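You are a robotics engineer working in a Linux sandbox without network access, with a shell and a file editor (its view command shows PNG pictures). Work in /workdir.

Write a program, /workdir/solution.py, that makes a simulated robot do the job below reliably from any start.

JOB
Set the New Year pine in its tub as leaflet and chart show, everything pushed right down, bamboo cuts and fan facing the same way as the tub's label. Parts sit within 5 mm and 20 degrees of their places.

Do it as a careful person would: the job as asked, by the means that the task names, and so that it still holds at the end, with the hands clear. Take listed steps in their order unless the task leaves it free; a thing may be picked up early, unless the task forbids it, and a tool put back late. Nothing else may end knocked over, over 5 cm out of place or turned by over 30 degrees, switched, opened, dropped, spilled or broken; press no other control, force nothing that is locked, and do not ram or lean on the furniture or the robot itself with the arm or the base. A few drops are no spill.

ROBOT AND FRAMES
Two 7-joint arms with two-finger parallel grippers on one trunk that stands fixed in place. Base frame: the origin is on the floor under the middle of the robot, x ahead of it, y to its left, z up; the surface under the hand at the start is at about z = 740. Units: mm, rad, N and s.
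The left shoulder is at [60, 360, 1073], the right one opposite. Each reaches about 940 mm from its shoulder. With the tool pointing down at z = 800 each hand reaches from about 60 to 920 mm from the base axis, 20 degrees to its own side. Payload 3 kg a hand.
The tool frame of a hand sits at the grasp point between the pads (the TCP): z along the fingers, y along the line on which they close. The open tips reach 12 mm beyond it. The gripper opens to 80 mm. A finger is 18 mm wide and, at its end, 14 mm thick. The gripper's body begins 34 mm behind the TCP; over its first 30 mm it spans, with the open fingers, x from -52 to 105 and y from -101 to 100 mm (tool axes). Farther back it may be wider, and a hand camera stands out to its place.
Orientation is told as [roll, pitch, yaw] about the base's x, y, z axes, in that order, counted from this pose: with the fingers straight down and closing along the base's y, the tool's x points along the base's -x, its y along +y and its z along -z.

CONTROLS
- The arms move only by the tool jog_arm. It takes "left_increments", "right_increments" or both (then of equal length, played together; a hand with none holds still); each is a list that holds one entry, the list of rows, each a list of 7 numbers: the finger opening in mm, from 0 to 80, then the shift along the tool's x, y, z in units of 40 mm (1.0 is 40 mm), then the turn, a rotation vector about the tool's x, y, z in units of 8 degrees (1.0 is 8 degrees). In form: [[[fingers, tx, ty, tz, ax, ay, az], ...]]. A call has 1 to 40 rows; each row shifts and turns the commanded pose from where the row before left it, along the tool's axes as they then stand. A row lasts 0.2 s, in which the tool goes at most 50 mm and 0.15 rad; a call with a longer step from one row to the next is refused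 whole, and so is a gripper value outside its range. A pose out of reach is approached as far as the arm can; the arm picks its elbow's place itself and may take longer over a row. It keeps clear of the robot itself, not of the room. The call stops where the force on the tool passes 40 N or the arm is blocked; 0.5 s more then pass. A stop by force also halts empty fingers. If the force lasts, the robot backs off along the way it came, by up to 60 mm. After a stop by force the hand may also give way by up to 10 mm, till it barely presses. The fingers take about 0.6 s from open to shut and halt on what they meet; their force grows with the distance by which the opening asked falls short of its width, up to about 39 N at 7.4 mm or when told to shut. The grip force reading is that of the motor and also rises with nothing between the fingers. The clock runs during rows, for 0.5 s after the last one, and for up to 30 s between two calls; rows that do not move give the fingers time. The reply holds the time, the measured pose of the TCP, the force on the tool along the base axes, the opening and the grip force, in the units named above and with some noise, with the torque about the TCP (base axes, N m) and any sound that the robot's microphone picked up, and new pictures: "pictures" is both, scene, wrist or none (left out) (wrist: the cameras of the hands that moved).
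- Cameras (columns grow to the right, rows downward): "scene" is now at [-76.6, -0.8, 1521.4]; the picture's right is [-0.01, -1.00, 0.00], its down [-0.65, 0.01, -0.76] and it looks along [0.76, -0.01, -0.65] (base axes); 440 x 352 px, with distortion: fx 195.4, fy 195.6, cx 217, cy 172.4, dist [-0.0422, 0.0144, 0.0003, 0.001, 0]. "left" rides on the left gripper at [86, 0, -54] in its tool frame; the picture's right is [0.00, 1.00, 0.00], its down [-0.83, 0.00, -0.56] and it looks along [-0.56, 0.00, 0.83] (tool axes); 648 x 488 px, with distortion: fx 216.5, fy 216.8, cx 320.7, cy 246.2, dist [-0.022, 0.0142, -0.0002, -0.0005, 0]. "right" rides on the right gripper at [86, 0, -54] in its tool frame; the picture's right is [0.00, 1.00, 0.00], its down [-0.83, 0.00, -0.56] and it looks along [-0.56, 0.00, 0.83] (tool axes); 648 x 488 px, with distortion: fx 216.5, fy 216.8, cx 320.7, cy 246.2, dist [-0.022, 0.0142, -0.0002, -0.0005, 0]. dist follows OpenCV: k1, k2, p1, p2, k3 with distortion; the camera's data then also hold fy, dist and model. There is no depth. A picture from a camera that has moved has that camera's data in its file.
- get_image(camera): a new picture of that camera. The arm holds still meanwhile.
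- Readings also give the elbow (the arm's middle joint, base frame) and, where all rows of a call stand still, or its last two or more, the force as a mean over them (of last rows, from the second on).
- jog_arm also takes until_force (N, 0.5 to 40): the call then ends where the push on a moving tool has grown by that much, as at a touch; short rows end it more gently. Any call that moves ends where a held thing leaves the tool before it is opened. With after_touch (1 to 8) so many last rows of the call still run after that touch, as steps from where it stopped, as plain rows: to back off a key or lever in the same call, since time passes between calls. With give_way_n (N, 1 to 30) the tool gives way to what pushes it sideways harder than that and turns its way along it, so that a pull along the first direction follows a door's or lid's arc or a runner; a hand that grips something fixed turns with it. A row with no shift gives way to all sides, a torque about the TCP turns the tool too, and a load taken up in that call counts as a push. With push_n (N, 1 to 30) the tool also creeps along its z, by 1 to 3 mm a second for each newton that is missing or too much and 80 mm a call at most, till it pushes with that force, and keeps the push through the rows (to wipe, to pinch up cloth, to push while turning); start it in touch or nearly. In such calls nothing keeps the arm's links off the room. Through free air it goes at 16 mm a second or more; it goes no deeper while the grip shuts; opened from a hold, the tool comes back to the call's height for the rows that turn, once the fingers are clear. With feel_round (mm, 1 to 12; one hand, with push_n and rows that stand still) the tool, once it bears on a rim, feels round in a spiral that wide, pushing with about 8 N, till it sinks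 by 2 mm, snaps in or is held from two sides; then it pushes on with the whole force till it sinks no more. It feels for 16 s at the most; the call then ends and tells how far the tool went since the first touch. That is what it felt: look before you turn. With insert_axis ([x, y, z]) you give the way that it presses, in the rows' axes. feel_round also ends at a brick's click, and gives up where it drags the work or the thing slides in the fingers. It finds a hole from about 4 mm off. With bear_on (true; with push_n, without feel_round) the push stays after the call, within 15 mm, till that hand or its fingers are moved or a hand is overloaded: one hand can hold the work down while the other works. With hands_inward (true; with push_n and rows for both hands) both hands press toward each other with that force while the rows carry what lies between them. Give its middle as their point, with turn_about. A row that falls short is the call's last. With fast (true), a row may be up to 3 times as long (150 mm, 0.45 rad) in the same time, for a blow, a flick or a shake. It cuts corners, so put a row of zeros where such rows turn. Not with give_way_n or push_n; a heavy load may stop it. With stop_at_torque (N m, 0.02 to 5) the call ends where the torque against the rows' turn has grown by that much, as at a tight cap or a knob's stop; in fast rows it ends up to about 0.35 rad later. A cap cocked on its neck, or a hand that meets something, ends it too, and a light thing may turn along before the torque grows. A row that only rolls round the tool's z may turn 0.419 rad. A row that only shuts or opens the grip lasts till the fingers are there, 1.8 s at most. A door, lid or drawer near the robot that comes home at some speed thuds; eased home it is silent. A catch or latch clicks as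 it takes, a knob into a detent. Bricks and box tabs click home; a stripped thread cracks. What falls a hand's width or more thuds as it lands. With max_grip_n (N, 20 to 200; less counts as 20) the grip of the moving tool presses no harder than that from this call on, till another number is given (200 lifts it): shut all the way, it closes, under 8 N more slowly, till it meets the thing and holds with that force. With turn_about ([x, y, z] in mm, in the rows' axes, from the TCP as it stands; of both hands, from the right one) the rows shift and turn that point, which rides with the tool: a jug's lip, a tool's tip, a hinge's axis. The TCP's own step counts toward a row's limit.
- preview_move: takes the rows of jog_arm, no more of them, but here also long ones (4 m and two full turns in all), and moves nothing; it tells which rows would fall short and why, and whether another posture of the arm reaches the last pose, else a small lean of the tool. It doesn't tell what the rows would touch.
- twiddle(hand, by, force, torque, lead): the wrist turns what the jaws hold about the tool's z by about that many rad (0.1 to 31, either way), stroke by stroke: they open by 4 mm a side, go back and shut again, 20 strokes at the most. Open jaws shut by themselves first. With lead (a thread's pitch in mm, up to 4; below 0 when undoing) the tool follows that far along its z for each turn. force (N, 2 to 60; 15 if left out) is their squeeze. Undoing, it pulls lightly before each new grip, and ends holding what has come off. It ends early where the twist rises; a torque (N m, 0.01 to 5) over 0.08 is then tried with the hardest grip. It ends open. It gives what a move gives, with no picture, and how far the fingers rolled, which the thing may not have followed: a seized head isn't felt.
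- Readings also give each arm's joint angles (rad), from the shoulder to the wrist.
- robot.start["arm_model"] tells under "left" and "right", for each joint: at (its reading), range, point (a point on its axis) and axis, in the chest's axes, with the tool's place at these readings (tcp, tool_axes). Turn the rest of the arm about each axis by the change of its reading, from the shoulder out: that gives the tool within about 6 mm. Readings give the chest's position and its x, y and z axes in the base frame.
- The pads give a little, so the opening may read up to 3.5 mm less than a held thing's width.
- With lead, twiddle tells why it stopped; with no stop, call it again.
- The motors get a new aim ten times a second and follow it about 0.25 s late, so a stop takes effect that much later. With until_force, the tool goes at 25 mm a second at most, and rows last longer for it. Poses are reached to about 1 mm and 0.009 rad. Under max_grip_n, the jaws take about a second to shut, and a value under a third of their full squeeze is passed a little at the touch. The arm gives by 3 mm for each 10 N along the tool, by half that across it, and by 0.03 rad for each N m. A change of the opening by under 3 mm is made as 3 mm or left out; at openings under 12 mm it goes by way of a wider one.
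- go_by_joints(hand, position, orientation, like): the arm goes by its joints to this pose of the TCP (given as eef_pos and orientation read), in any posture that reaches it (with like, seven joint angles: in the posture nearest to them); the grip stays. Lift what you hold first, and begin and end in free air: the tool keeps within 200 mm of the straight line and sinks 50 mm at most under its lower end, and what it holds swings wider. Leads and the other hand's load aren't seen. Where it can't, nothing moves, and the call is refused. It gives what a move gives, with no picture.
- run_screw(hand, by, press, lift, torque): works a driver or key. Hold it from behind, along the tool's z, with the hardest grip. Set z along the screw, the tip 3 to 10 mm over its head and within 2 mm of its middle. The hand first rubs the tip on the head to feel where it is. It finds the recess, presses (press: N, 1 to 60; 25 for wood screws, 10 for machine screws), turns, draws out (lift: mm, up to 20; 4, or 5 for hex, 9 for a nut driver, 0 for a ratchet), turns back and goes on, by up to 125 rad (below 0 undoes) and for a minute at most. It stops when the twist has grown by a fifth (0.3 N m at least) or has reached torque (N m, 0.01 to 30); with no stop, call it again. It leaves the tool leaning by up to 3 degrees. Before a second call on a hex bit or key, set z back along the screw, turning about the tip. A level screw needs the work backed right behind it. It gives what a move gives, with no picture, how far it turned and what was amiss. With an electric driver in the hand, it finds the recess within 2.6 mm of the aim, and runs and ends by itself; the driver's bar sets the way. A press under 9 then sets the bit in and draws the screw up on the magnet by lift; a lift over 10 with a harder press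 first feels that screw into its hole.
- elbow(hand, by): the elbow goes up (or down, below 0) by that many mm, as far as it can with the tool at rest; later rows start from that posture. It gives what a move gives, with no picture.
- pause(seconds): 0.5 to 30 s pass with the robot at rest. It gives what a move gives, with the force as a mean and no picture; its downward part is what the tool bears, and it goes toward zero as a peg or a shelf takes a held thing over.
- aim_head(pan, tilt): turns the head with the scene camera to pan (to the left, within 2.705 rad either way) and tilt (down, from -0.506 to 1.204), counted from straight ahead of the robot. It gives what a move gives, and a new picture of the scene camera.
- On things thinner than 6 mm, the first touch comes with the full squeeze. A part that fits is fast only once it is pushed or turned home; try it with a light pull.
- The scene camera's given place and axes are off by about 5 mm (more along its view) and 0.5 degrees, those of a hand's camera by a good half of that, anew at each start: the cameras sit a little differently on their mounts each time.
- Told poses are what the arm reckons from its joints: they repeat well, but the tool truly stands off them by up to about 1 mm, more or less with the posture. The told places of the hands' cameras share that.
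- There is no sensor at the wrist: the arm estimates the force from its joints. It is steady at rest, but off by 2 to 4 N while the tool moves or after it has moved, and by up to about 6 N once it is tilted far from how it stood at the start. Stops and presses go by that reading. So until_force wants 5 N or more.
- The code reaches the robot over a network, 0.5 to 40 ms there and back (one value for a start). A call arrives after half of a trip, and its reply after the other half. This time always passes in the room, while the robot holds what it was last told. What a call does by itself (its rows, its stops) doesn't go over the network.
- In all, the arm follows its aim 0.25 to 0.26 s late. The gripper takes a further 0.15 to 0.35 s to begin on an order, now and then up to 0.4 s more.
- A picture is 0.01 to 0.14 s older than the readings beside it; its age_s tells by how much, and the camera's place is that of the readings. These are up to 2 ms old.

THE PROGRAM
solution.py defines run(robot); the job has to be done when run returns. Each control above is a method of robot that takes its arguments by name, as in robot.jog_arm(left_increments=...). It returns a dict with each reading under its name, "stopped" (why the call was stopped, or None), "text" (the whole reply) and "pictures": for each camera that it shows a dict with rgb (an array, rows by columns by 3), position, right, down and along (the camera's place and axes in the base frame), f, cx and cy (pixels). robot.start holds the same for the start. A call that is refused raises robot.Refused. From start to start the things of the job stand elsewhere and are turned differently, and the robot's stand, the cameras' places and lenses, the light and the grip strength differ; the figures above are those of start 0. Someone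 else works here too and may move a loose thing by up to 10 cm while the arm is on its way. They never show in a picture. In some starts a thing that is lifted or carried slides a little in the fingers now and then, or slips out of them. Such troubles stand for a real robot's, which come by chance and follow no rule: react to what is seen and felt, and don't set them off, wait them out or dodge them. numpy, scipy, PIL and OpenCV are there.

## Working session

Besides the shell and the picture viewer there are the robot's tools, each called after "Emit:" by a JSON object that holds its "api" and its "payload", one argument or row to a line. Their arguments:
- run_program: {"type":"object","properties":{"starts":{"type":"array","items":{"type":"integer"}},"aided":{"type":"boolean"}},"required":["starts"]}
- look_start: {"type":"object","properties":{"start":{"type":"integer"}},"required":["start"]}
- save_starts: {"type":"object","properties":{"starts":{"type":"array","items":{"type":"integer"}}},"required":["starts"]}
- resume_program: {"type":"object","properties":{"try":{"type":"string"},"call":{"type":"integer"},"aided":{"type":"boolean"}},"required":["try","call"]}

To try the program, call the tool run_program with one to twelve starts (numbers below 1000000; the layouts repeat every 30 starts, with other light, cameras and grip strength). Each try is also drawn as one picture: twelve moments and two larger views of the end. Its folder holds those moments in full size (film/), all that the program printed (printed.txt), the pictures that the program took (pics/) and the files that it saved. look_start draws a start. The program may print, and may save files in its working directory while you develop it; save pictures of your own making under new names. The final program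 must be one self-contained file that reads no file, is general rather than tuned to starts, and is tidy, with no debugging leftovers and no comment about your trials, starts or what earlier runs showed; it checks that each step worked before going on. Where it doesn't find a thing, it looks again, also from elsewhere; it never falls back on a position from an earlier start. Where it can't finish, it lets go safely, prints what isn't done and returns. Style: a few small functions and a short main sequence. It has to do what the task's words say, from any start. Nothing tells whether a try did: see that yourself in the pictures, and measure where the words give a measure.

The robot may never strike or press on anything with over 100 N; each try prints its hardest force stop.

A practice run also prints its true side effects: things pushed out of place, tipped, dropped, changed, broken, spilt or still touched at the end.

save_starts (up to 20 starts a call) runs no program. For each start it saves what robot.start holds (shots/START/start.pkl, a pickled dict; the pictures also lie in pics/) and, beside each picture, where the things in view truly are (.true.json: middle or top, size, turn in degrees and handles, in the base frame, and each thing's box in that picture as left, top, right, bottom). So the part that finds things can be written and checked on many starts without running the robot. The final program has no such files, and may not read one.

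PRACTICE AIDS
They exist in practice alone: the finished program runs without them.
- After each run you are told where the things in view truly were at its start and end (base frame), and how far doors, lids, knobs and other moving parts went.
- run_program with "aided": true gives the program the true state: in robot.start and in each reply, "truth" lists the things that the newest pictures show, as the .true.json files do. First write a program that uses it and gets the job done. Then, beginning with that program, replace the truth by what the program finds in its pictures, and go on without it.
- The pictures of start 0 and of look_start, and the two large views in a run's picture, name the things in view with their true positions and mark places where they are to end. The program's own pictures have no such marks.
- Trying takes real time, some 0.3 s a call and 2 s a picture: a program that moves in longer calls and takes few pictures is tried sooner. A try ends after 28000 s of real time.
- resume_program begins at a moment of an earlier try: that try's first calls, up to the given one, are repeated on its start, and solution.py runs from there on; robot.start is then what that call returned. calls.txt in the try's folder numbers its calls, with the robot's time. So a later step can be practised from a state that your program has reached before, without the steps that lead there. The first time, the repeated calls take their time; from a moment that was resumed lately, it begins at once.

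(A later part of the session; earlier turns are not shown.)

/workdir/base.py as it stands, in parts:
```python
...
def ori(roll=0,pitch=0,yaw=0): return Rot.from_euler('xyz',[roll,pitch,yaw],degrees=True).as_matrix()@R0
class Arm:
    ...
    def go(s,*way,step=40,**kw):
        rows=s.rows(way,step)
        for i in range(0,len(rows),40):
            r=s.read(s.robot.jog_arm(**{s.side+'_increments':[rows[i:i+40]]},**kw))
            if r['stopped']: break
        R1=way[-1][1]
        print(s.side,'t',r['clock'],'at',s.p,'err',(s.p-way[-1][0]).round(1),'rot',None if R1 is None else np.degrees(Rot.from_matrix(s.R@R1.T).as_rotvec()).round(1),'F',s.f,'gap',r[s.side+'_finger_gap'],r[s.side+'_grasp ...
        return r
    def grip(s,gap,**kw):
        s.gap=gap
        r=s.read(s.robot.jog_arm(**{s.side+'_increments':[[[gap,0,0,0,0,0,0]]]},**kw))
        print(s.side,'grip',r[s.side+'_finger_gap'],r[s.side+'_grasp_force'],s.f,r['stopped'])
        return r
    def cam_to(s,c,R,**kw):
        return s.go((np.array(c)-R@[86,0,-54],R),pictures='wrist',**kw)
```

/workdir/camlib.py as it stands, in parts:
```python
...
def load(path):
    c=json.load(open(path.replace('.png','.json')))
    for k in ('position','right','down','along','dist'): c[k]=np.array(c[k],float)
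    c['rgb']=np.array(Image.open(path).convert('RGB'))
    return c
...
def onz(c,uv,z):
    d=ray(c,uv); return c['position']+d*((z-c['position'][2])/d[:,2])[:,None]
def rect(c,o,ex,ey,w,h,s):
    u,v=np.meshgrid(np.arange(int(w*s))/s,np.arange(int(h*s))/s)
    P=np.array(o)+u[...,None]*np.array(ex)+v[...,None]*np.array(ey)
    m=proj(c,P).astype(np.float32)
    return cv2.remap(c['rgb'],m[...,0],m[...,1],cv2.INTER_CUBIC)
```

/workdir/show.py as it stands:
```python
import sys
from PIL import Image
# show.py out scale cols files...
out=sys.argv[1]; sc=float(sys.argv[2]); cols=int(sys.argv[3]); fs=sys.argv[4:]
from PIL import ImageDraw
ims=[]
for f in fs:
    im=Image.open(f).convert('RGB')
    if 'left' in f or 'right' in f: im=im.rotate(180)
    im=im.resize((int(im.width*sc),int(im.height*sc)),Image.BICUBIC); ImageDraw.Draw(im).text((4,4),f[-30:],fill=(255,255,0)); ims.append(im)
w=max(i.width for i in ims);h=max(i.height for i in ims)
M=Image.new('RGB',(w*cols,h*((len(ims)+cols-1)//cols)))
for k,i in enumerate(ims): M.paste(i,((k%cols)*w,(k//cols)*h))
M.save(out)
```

View /workdir/v.png

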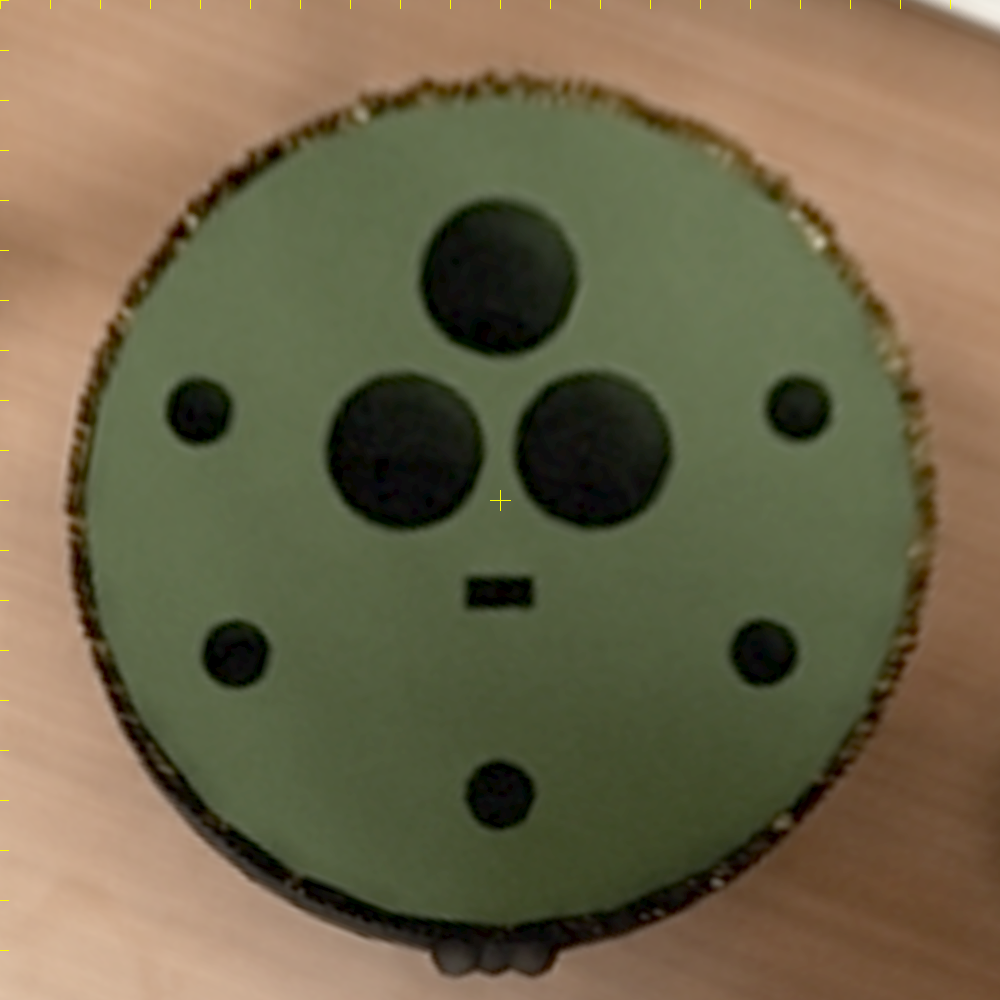

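View /workdir/v2.png

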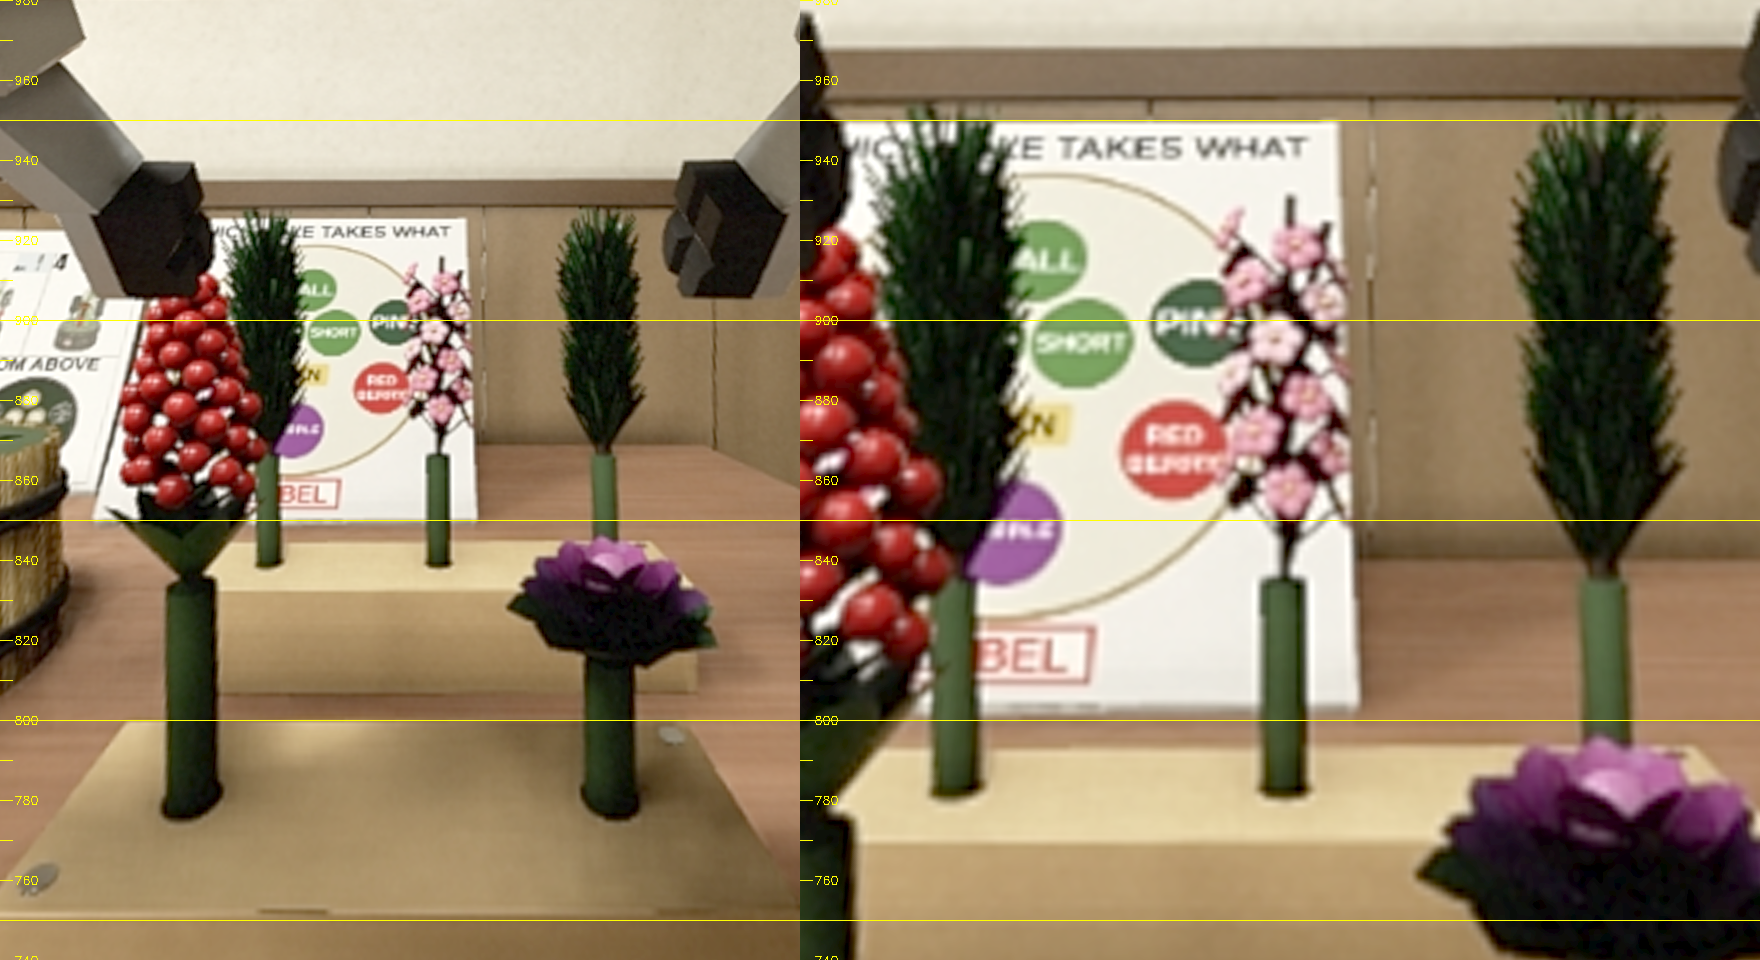

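View /workdir/v3.png

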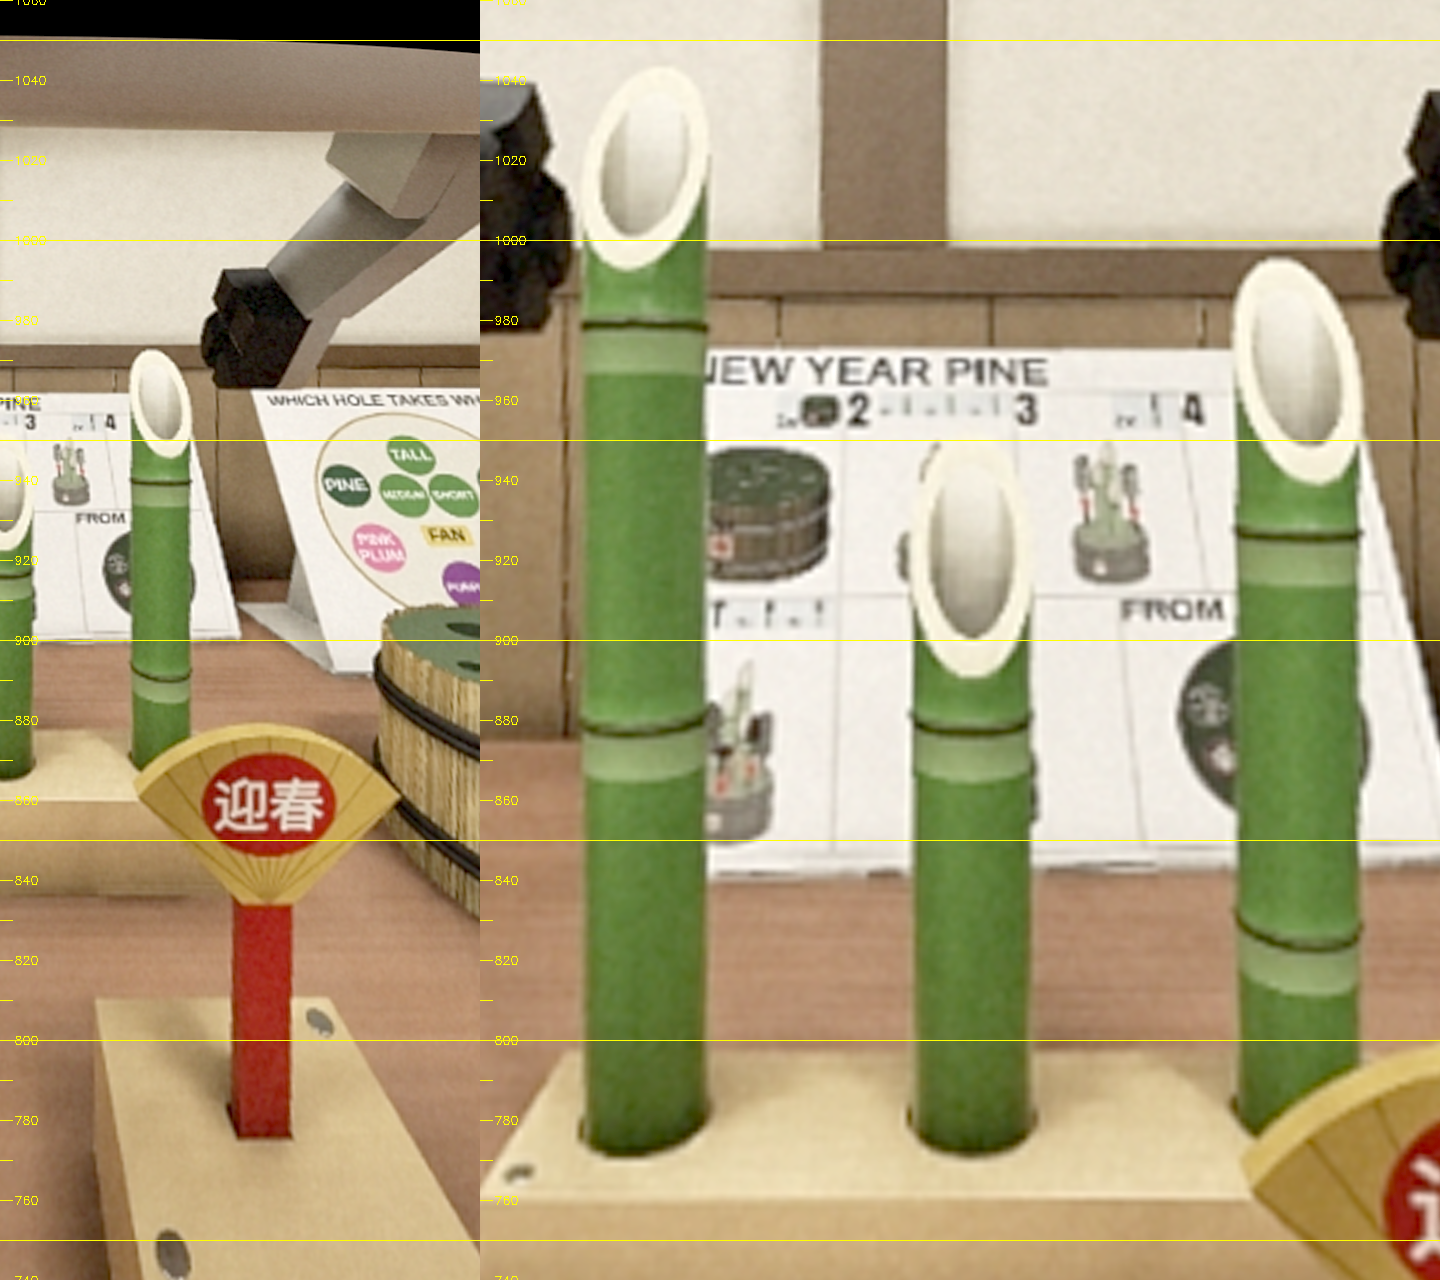

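```bash
cd /workdir
cat base.py > solution.py; cat >> solution.py <<'E'
def run(robot):
    L=Arm(robot,'left');Rr=Arm(robot,'right')
    L.go(([480,150,1150],ori()))
    Rr.go(([500,-250,1250],ori()))
    Rr.cam_to([480,-200,1200],ori(0,-45,90))
    for yaw in (45,90):
        L.go(([480,150,1150],ori(0,0,yaw)))
        robot.get_image(camera='right')
    L.grip(12)
    robot.get_image(camera='right')
    L.go(([480,20,1170],ori(0,0,90)))
    robot.get_image(camera='right')
    L.go(([480,20,1170],ori(0,0,-90)))
    robot.get_image(camera='right')
    L.go(([480,60,1170],ori(0,0,0)))
    robot.get_image(camera='right')
    robot.get_image(camera='left')
E
```

```text
(no output)
```

Emit:
{"api": "run_program", "payload": {
  "starts": [0]
}}

```text
start 0: the program ran to its end; ended at 22 s after 16 calls; force stops 0; side effects: none; picture: runs/005_start0/film.png
truly, at the start (base frame, mm): straw tub middle [756.0, -9.0, 790.0], turned -69.0 degrees; tall bamboo middle [770.0, 360.0, 898.0], turned -90.0 degrees; medium bamboo middle [770.0, 200.0, 873.0], turned -90.0 degrees; short bamboo middle [770.0, 280.0, 850.0], turned -90.0 degrees; pine sprig middle [772.0, -199.0, 851.0], turned -90.0 degrees; pine sprig middle [770.0, -358.0, 851.0], turned -90.0 degrees; gold fan middle [629.0, 220.0, 815.0], turned -90.0 degrees; plum blossom sprig middle [770.0, -280.0, 839.0], turned -90.0 degrees; red berry sprig middle [630.0, -220.0, 829.0], turned -90.0 degrees; purple rosette middle [630.0, -320.0, 796.0], turned -90.0 degrees
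truly, at the end (base frame, mm): straw tub middle [756.0, -9.0, 790.0], turned -69.0 degrees; tall bamboo middle [770.0, 360.0, 898.0], turned -90.0 degrees; medium bamboo middle [770.0, 200.0, 873.0], turned -90.0 degrees; short bamboo middle [770.0, 280.0, 850.0], turned -90.0 degrees; pine sprig middle [772.0, -199.0, 851.0], turned -90.0 degrees; pine sprig middle [770.0, -358.0, 851.0], turned -90.0 degrees; gold fan middle [629.0, 220.0, 815.0], turned -90.0 degrees; plum blossom sprig middle [770.0, -280.0, 839.0], turned -90.0 degrees; red berry sprig middle [630.0, -220.0, 829.0], turned -90.0 degrees; purple rosette middle [630.0, -320.0, 796.0], turned -90.0 degrees
left t 1.6 at [ 479.6  149.8 1150.3] err [-0.4 -0.2  0.3] rot [ 0.2 -0.1  0. ] F [-0.1 -1.2 -0.2] gap 79.9 0.0 q [ 0.213 -0.293  0.227  2.175  0.065  1.253  0.41 ] None
right t 3.8 at [ 500.6 -248.9 1249.7] err [ 0.6  1.1 -0.3] rot [0.  0.1 0. ] F [ 0.2 -1.2 -0.9] gap 79.9 0.0 q [ 0.152 -0.323  0.079  1.957  0.024  1.51   0.225] None
right t 7.9 at [ 479.8 -102.1 1223. ] err [-0.2 -1.1  0.4] rot [-0.2 -0.4  0. ] F [-0.6  0.  -0.5] gap 79.9 0.0 q [ 0.656 -0.408 -0.276  2.257  0.709  1.058 -1.478] None
left t 9.9 at [ 480.8  149.8 1149.6] err [ 0.8 -0.2 -0.4] rot [-0.2  0.  -0. ] F [ 0.  -1.8 -0.9] gap 79.9 0.0 q [ 0.117 -0.297  0.311  2.173  0.096  1.253  1.169] None
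left t 11.8 at [ 479.9  150.4 1150.7] err [-0.1  0.4  0.7] rot [-0.1  0.1  0.1] F [ 0.1 -0.8 -0.2] gap 79.9 0.0 q [ 0.016 -0.311  0.398  2.171  0.127  1.26   1.93 ] None
left grip 12.4 0.1 [-0.2 -0.9 -0.1] None
left t 15.5 at [ 480.    20.3 1169.7] err [ 0.   0.3 -0.3] rot [-0.1  0.1  0. ] F [ 0.9 -0.1 -1.1] gap 12.4 0.1 q [-0.661 -0.248  1.227  1.892  0.241  1.342  2.07 ] None
left t 18.1 at [ 479.4   21.3 1170.1] err [-0.6  1.3  0.1] rot [  -0.     0.2 -140.7] F [ 0.4  0.9 -1.1] gap 12.4 0.0 q [-1.621 -1.721  0.724  1.766  1.567  2.428  2.075] None
left t 22.3 at [ 479.8   60.5 1170. ] err [-0.2  0.5  0. ] rot [-0.1 -0.2 -0.1] F [ 0.3 -0.4 -0.6] gap 12.4 0.0 q [-1.264 -1.279  1.054  1.88   1.11   1.939 -0.171] None
```

```bash
cd /workdir; P=runs/005_start0/pics; ls $P | grep png | tr '\n' ' '; python3 show.py v.png 0.95 3 $(ls $P/*right.png | tail -n +2) $(ls $P/*left.png | tail -n 1)
```

```text
000_left.png 000_right.png 000_scene.png 003_right.png 006_right.png 008_right.png 011_right.png 013_right.png 015_right.png 018_right.png 019_left.png 
```

View /workdir/v.png

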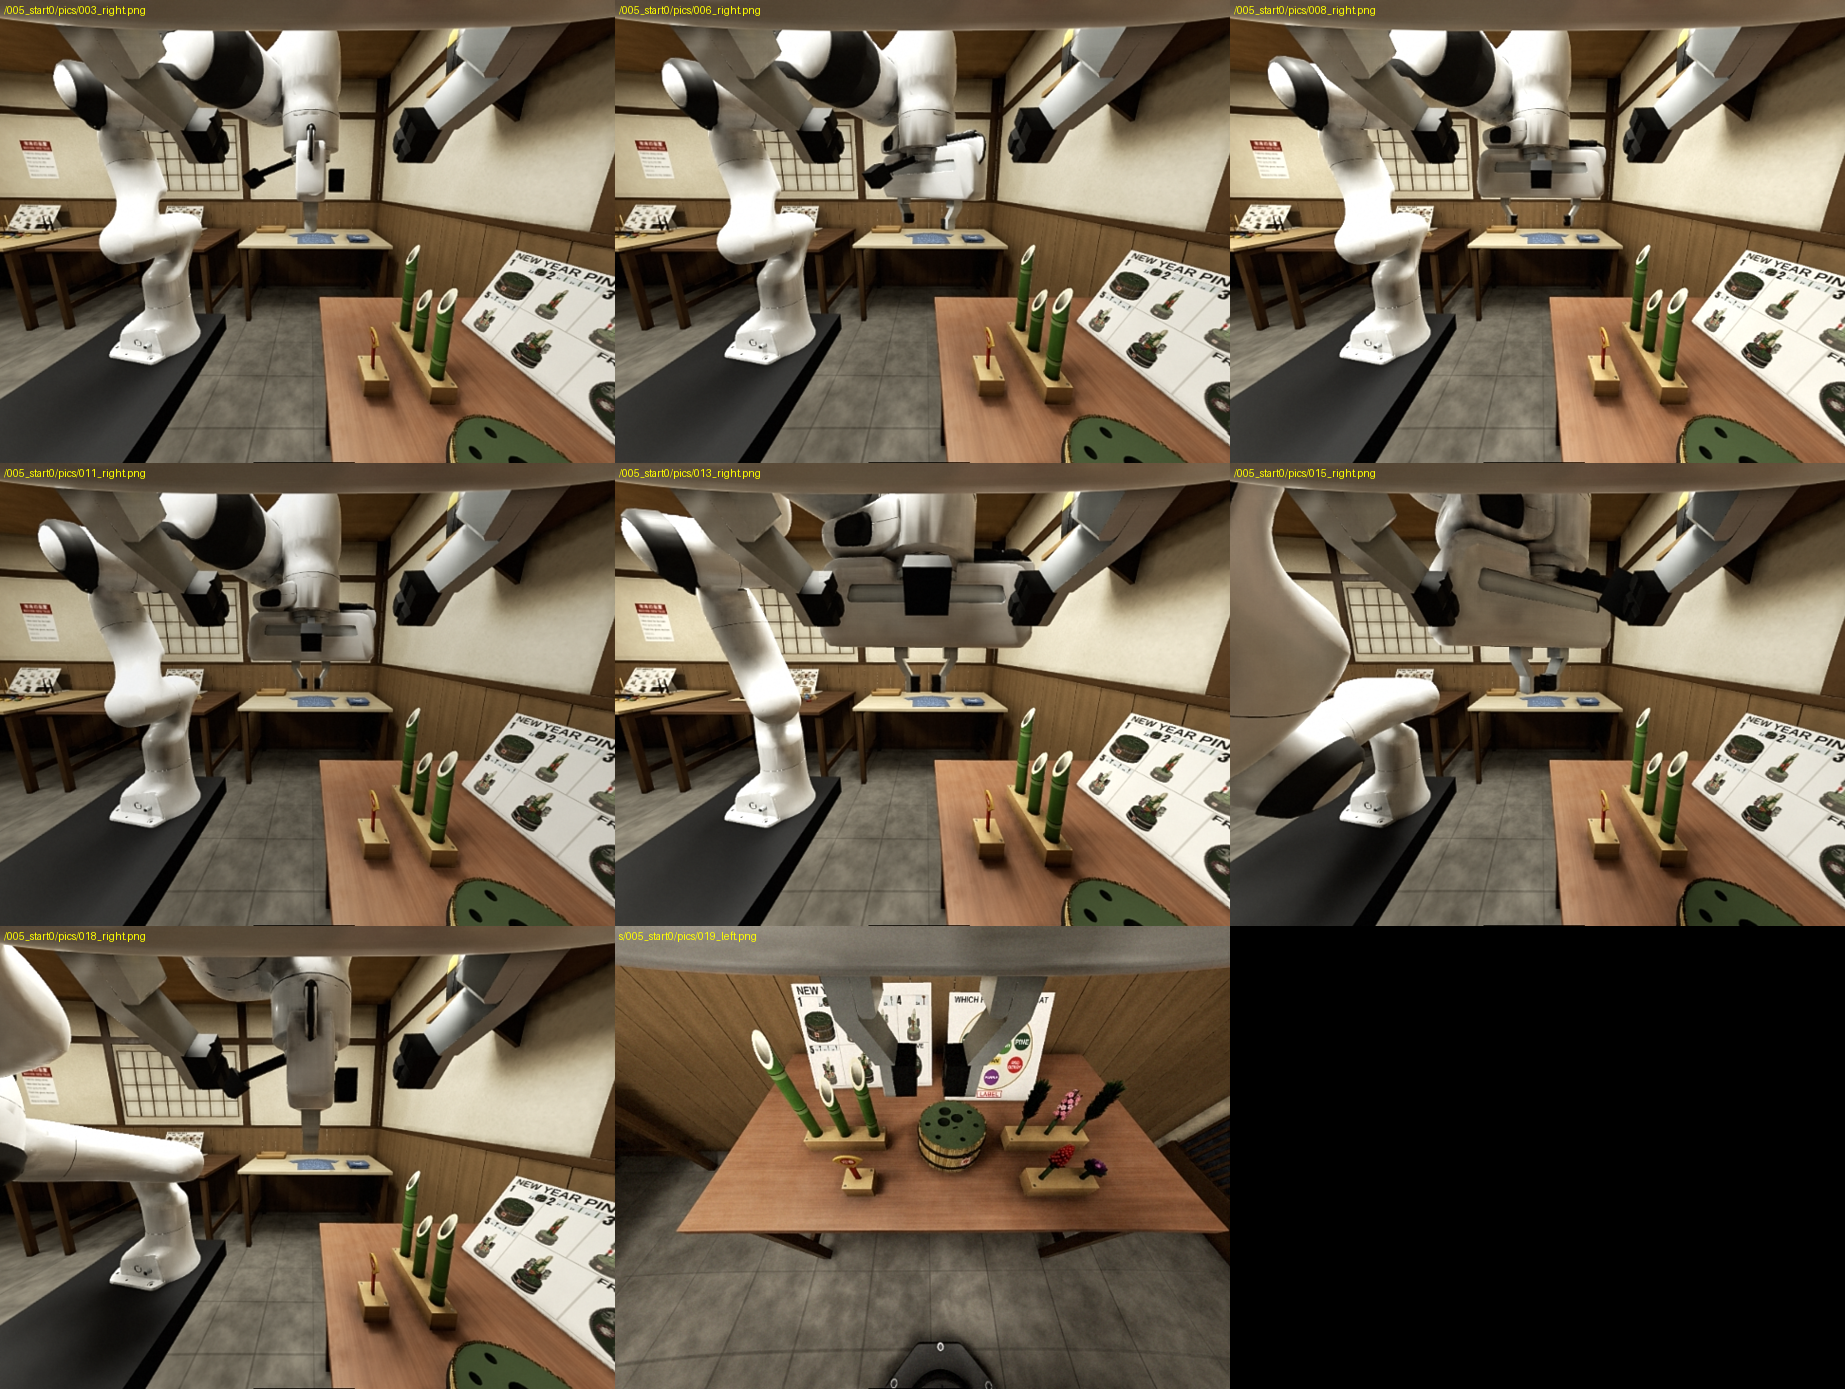

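```bash
cd /workdir; python3 -c "
from camlib import *
P='runs/005_start0/pics/'
def grid(im,s,x0,z0):
    im=(255*(im/255.)**0.7).astype(np.uint8)
    for z in range(-20,260,20):
        v=int((z0-z)*s); cv2.line(im,(0,v),(im.shape[1],v),(255,255,0)); cv2.putText(im,str(z),(4,v-2),0,0.4,(255,255,0))
    for x in range(-120,130,20):
        u=int((x-x0)*s); cv2.line(im,(u,0),(u,im.shape[0]),(0,255,255)); cv2.putText(im,str(x),(u+2,im.shape[0]-5),0,0.4,(0,255,255))
    return im
A=grid(rect(load(P+'003_right.png'),[479.6-130,149.8,1150.3+250],[1,0,0],[0,0,-1],230,280,3.5),3.5,-130,250)
B=grid(rect(load(P+'013_right.png'),[480-130,20.3,1169.7+250],[1,0,0],[0,0,-1],260,280,3.5),3.5,-130,250)
Image.fromarray(np.hstack([A,B])).save('v.png')
c=load(P+'019_left.png'); print(onz(c,[(647-(678-615)/.95,487-(1231-926)/.95),(647-(790-615)/.95,487-(1054-926)/.95),(647-(1228-615)/.95,487-(1231-926)/.95)],740))
"
```

```text
[[ 516.18120767  619.88662631  740.        ]
 [1255.16481384  642.80260404  740.        ]
 [ 517.5321163  -621.91554449  740.        ]]
```

View /workdir/v.png

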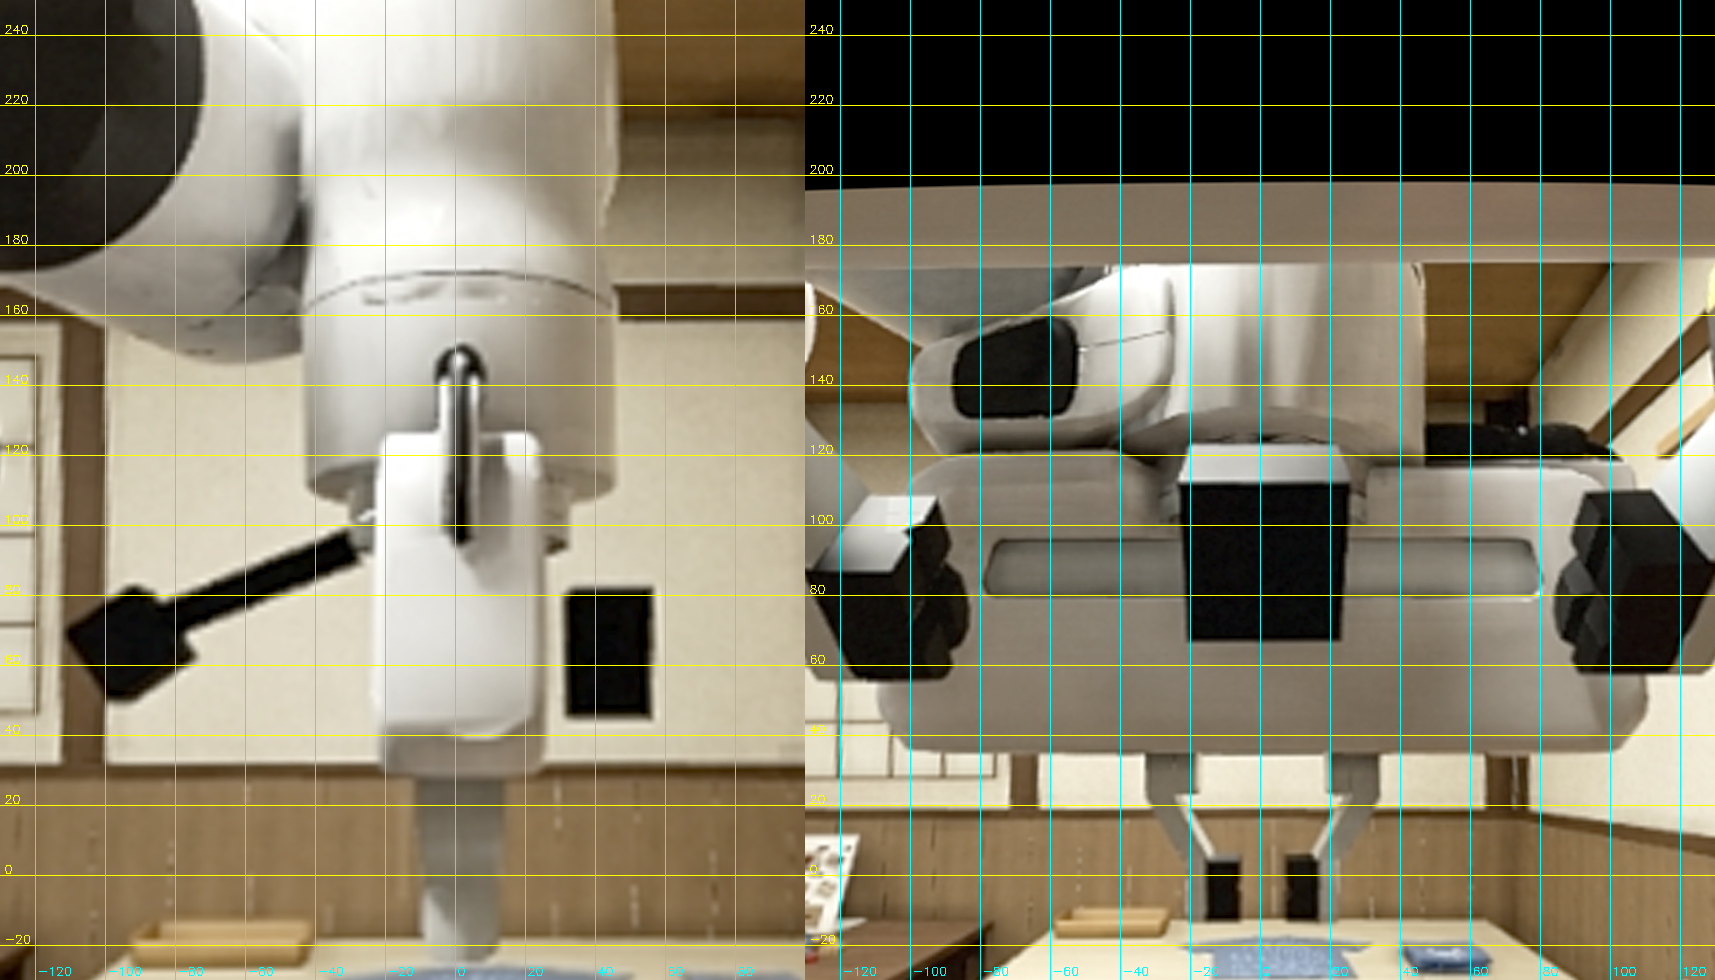

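```bash
cd /workdir
cat > kin.py <<'E'
import numpy as np
from scipy.spatial.transform import Rotation as Rot
LO=np.array([-2.86234,-1.72788,-2.86234,0.10472,-2.86234,-0.57596,-3.64774]);HI=np.array([2.86234,1.72788,2.86234,3.03687,2.86234,3.12414,2.07694])
R0=np.diag([-1.,1,-1])
def ori(roll=0,pitch=0,yaw=0): return Rot.from_euler('xyz',[roll,pitch,yaw],degrees=True).as_matrix()@R0
def rot(a,t):
    K=np.array([[0,-a[2],a[1]],[a[2],0,-a[0]],[-a[1],a[0],0]]); return np.eye(3)+np.sin(t)*K+(1-np.cos(t))*K@K
# zero posture: arm straight up, tool up
PTS=np.array([[0,0,0],[0,0,0],[0,0,316],[82.5,0,316],[0,0,700],[0,0,700],[-88,0,700]],float)
def axes(side):
    s=-1 if side=='left' else 1
    return np.array([[0,0,s],[0,1,0],[0,0,s],[0,1,0],[0,0,s],[0,1,0],[0,0,s]],float)
def fk(side,q):
    A=axes(side); R=np.eye(3); t=np.array([60,360 if side=='left' else -360,1073.]); P=[];X=[];Rs=[]
    for a,p,th in zip(A,PTS,q):
        P.append(R@p+t);X.append(R@a); Rn=R@rot(a,th); t=t+R@p-Rn@p; R=Rn; Rs.append(R)
    return R@[-88,0,907]+t,R,np.array(P),np.array(X),Rs
def ik(side,p,R,q0,it=60,bias=None):
    q=np.array(q0,float)
    for i in range(it):
        t,Rt,P,X,_=fk(side,q)
        e=np.r_[(p-t)/300,Rot.from_matrix(R@Rt.T).as_rotvec()]
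        if np.linalg.norm(e)<1e-4 and (bias is None or i>it-10): return q
        J=np.vstack([np.cross(X,t-P).T/300,X.T])
        Ji=J.T@np.linalg.inv(J@J.T+1e-4*np.eye(6))
        d=Ji@e
        if bias is not None and i<it-12: d+=(np.eye(7)-Ji@J)@(bias-q)*0.3
        d*=min(1,0.3/np.abs(d).max()); q=np.clip(q+d,LO,HI)
    return None
if __name__=='__main__':
    for side,q,p in [('left',[0.094,-0.168,0.063,2.3,0.012,1.011,0.148],[539.6,283.5,1057.0]),('right',[0.175,-0.026,0.117,2.075,0.003,1.093,0.29],[577.7,-203.8,1079.9]),('left',[-1.033,0.14,1.065,2.351,-2.107,0.133,2.04],[598.1,281.1,973.5]),('right',[0.656,-0.408,-0.276,2.257,0.709,1.058,-1.478],[479.8,-102.1,1223.])]:
        t,R,P,X,_=fk(side,q); print((t-p).round(1),np.degrees(Rot.from_matrix(R@R0.T).as_euler('xyz')).round(1),P[3].round())
E
python3 kin.py
```

```text
[-0.5 -0.3 -0.5] [ 0.   0.1 -0.1] [  88.  352. 1398.]
[ 0.3 -0.   0.5] [-0.  0.  0.] [ 131. -338. 1391.]
[ 0.  -0.1 -0.2] [  0.7 -45.   -0.3] [ 165.  395. 1380.]
[-0.3  0.2 -0.3] [ -0.4 -44.9  90.3] [  32. -410. 1395.]
```

```bash
cd /workdir; cat > t1.py <<'E'
from kin import *
np.set_printoptions(precision=2,suppress=True,linewidth=200)
def tool(yaw,dip): return ori(0,dip-90,yaw)
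for side,p,yaw,dip in [('right',[650,-300,1050],0,25),('right',[770,-360,900],0,20),('right',[630,-220,870],0,25),('right',[630,-320,830],0,45),('left',[650,300,1100],0,20),('left',[770,360,930],0,20),('left',[780,0,1000],0,20),('left',[780,0,1000],-35,20),('left',[780,0,1000],35,20)]:
    print(side,p,yaw,dip)
    for q1 in (-1.2,-0.6,0,0.6,1.2):
      for sg in (1,-1):
        b=np.array([q1,0.3,-q1,2.0,sg*2.3,0.5,-2.8 if sg*(1 if side=='left' else 1)>0 else 2.0])
        q=ik(side,np.array(p,float),tool(yaw,dip),b,bias=b)
        if q is not None and q1 in(-1.2,0,1.2): print('   ',q1,sg,q,fk(side,q)[2][3].round(),fk(side,q)[2][5].round())
E
python3 t1.py
```

```text
right [650, -300, 1050] 0 25
    -1.2 -1 [-1.5   0.53  1.6   2.33 -2.47  0.5   2.08] [ 153. -512. 1347.] [ 480. -377. 1176.]
right [770, -360, 900] 0 20
right [630, -220, 870] 0 25
right [630, -320, 830] 0 45
    -1.2 -1 [-1.    0.77  0.96  2.24 -2.5   0.5   2.  ] [ 254. -536. 1268.] [ 509. -400. 1002.]
    1.2 1 [ 0.94  0.65 -0.77  2.16  2.73  0.29 -2.25] [ 246. -201. 1289.] [ 523. -251. 1015.]
left [650, 300, 1100] 0 20
    1.2 1 [ 1.82  0.46 -1.7   2.22  2.86  0.24 -2.41] [ 108.  215. 1361.] [ 478.  241. 1232.]
left [770, 360, 930] 0 20
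left [780, 0, 1000] 0 20
    -1.2 1 [ 1.13  1.18 -0.84  1.05  2.46 -0.34 -1.51] [ 250.  104. 1144.] [ 584.  -88. 1066.]
    -1.2 -1 [-0.25  0.94  1.02  1.62 -2.35  0.93  1.91] [ 349.  361. 1225.] [ 595.   83. 1098.]
    0 1 [ 1.13  1.19 -0.9   1.03  2.61 -0.34 -1.63] [ 251.  104. 1142.] [ 587.  -88. 1075.]
    1.2 1 [ 1.14  1.22 -0.99  0.99  2.86 -0.34 -1.82] [ 252.  104. 1139.] [ 593.  -85. 1091.]
left [780, 0, 1000] -35 20
    -1.2 -1 [-0.38  1.1   1.06  1.42 -2.64  0.19  1.72] [ 366.  403. 1180.] [ 674.  180. 1083.]
    0 1 [ 0.41  0.67  0.09  1.43  2.62  0.2  -2.73] [ 296.  248. 1268.] [ 623.   67. 1147.]
    0 -1 [-0.26  0.97  0.9   1.37 -2.81  0.12  2.08] [ 357.  372. 1208.] [ 677.  166. 1111.]
    1.2 1 [ 1.05  0.79 -0.7   1.53  2.5   0.42 -2.12] [ 240.  154. 1251.] [ 591.   41. 1114.]
    1.2 -1 [-0.26  0.97  0.9   1.37 -2.81  0.12  2.08] [ 357.  372. 1208.] [ 677.  166. 1111.]
left [780, 0, 1000] 35 20
    -1.2 -1 [ 0.07  1.07  0.99  1.3  -2.09  1.58  1.95] [ 354.  270. 1184.] [ 583.  -38. 1101.]
    0 -1 [ 0.44  0.84  0.32  1.28 -1.61  1.27  2.02] [ 309.  213. 1225.] [ 586.  -39. 1106.]
    1.2 -1 [ 0.95  0.87 -0.47  1.3  -1.08  0.95  1.95] [ 258.  146. 1221.] [ 583.  -38. 1102.]
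```

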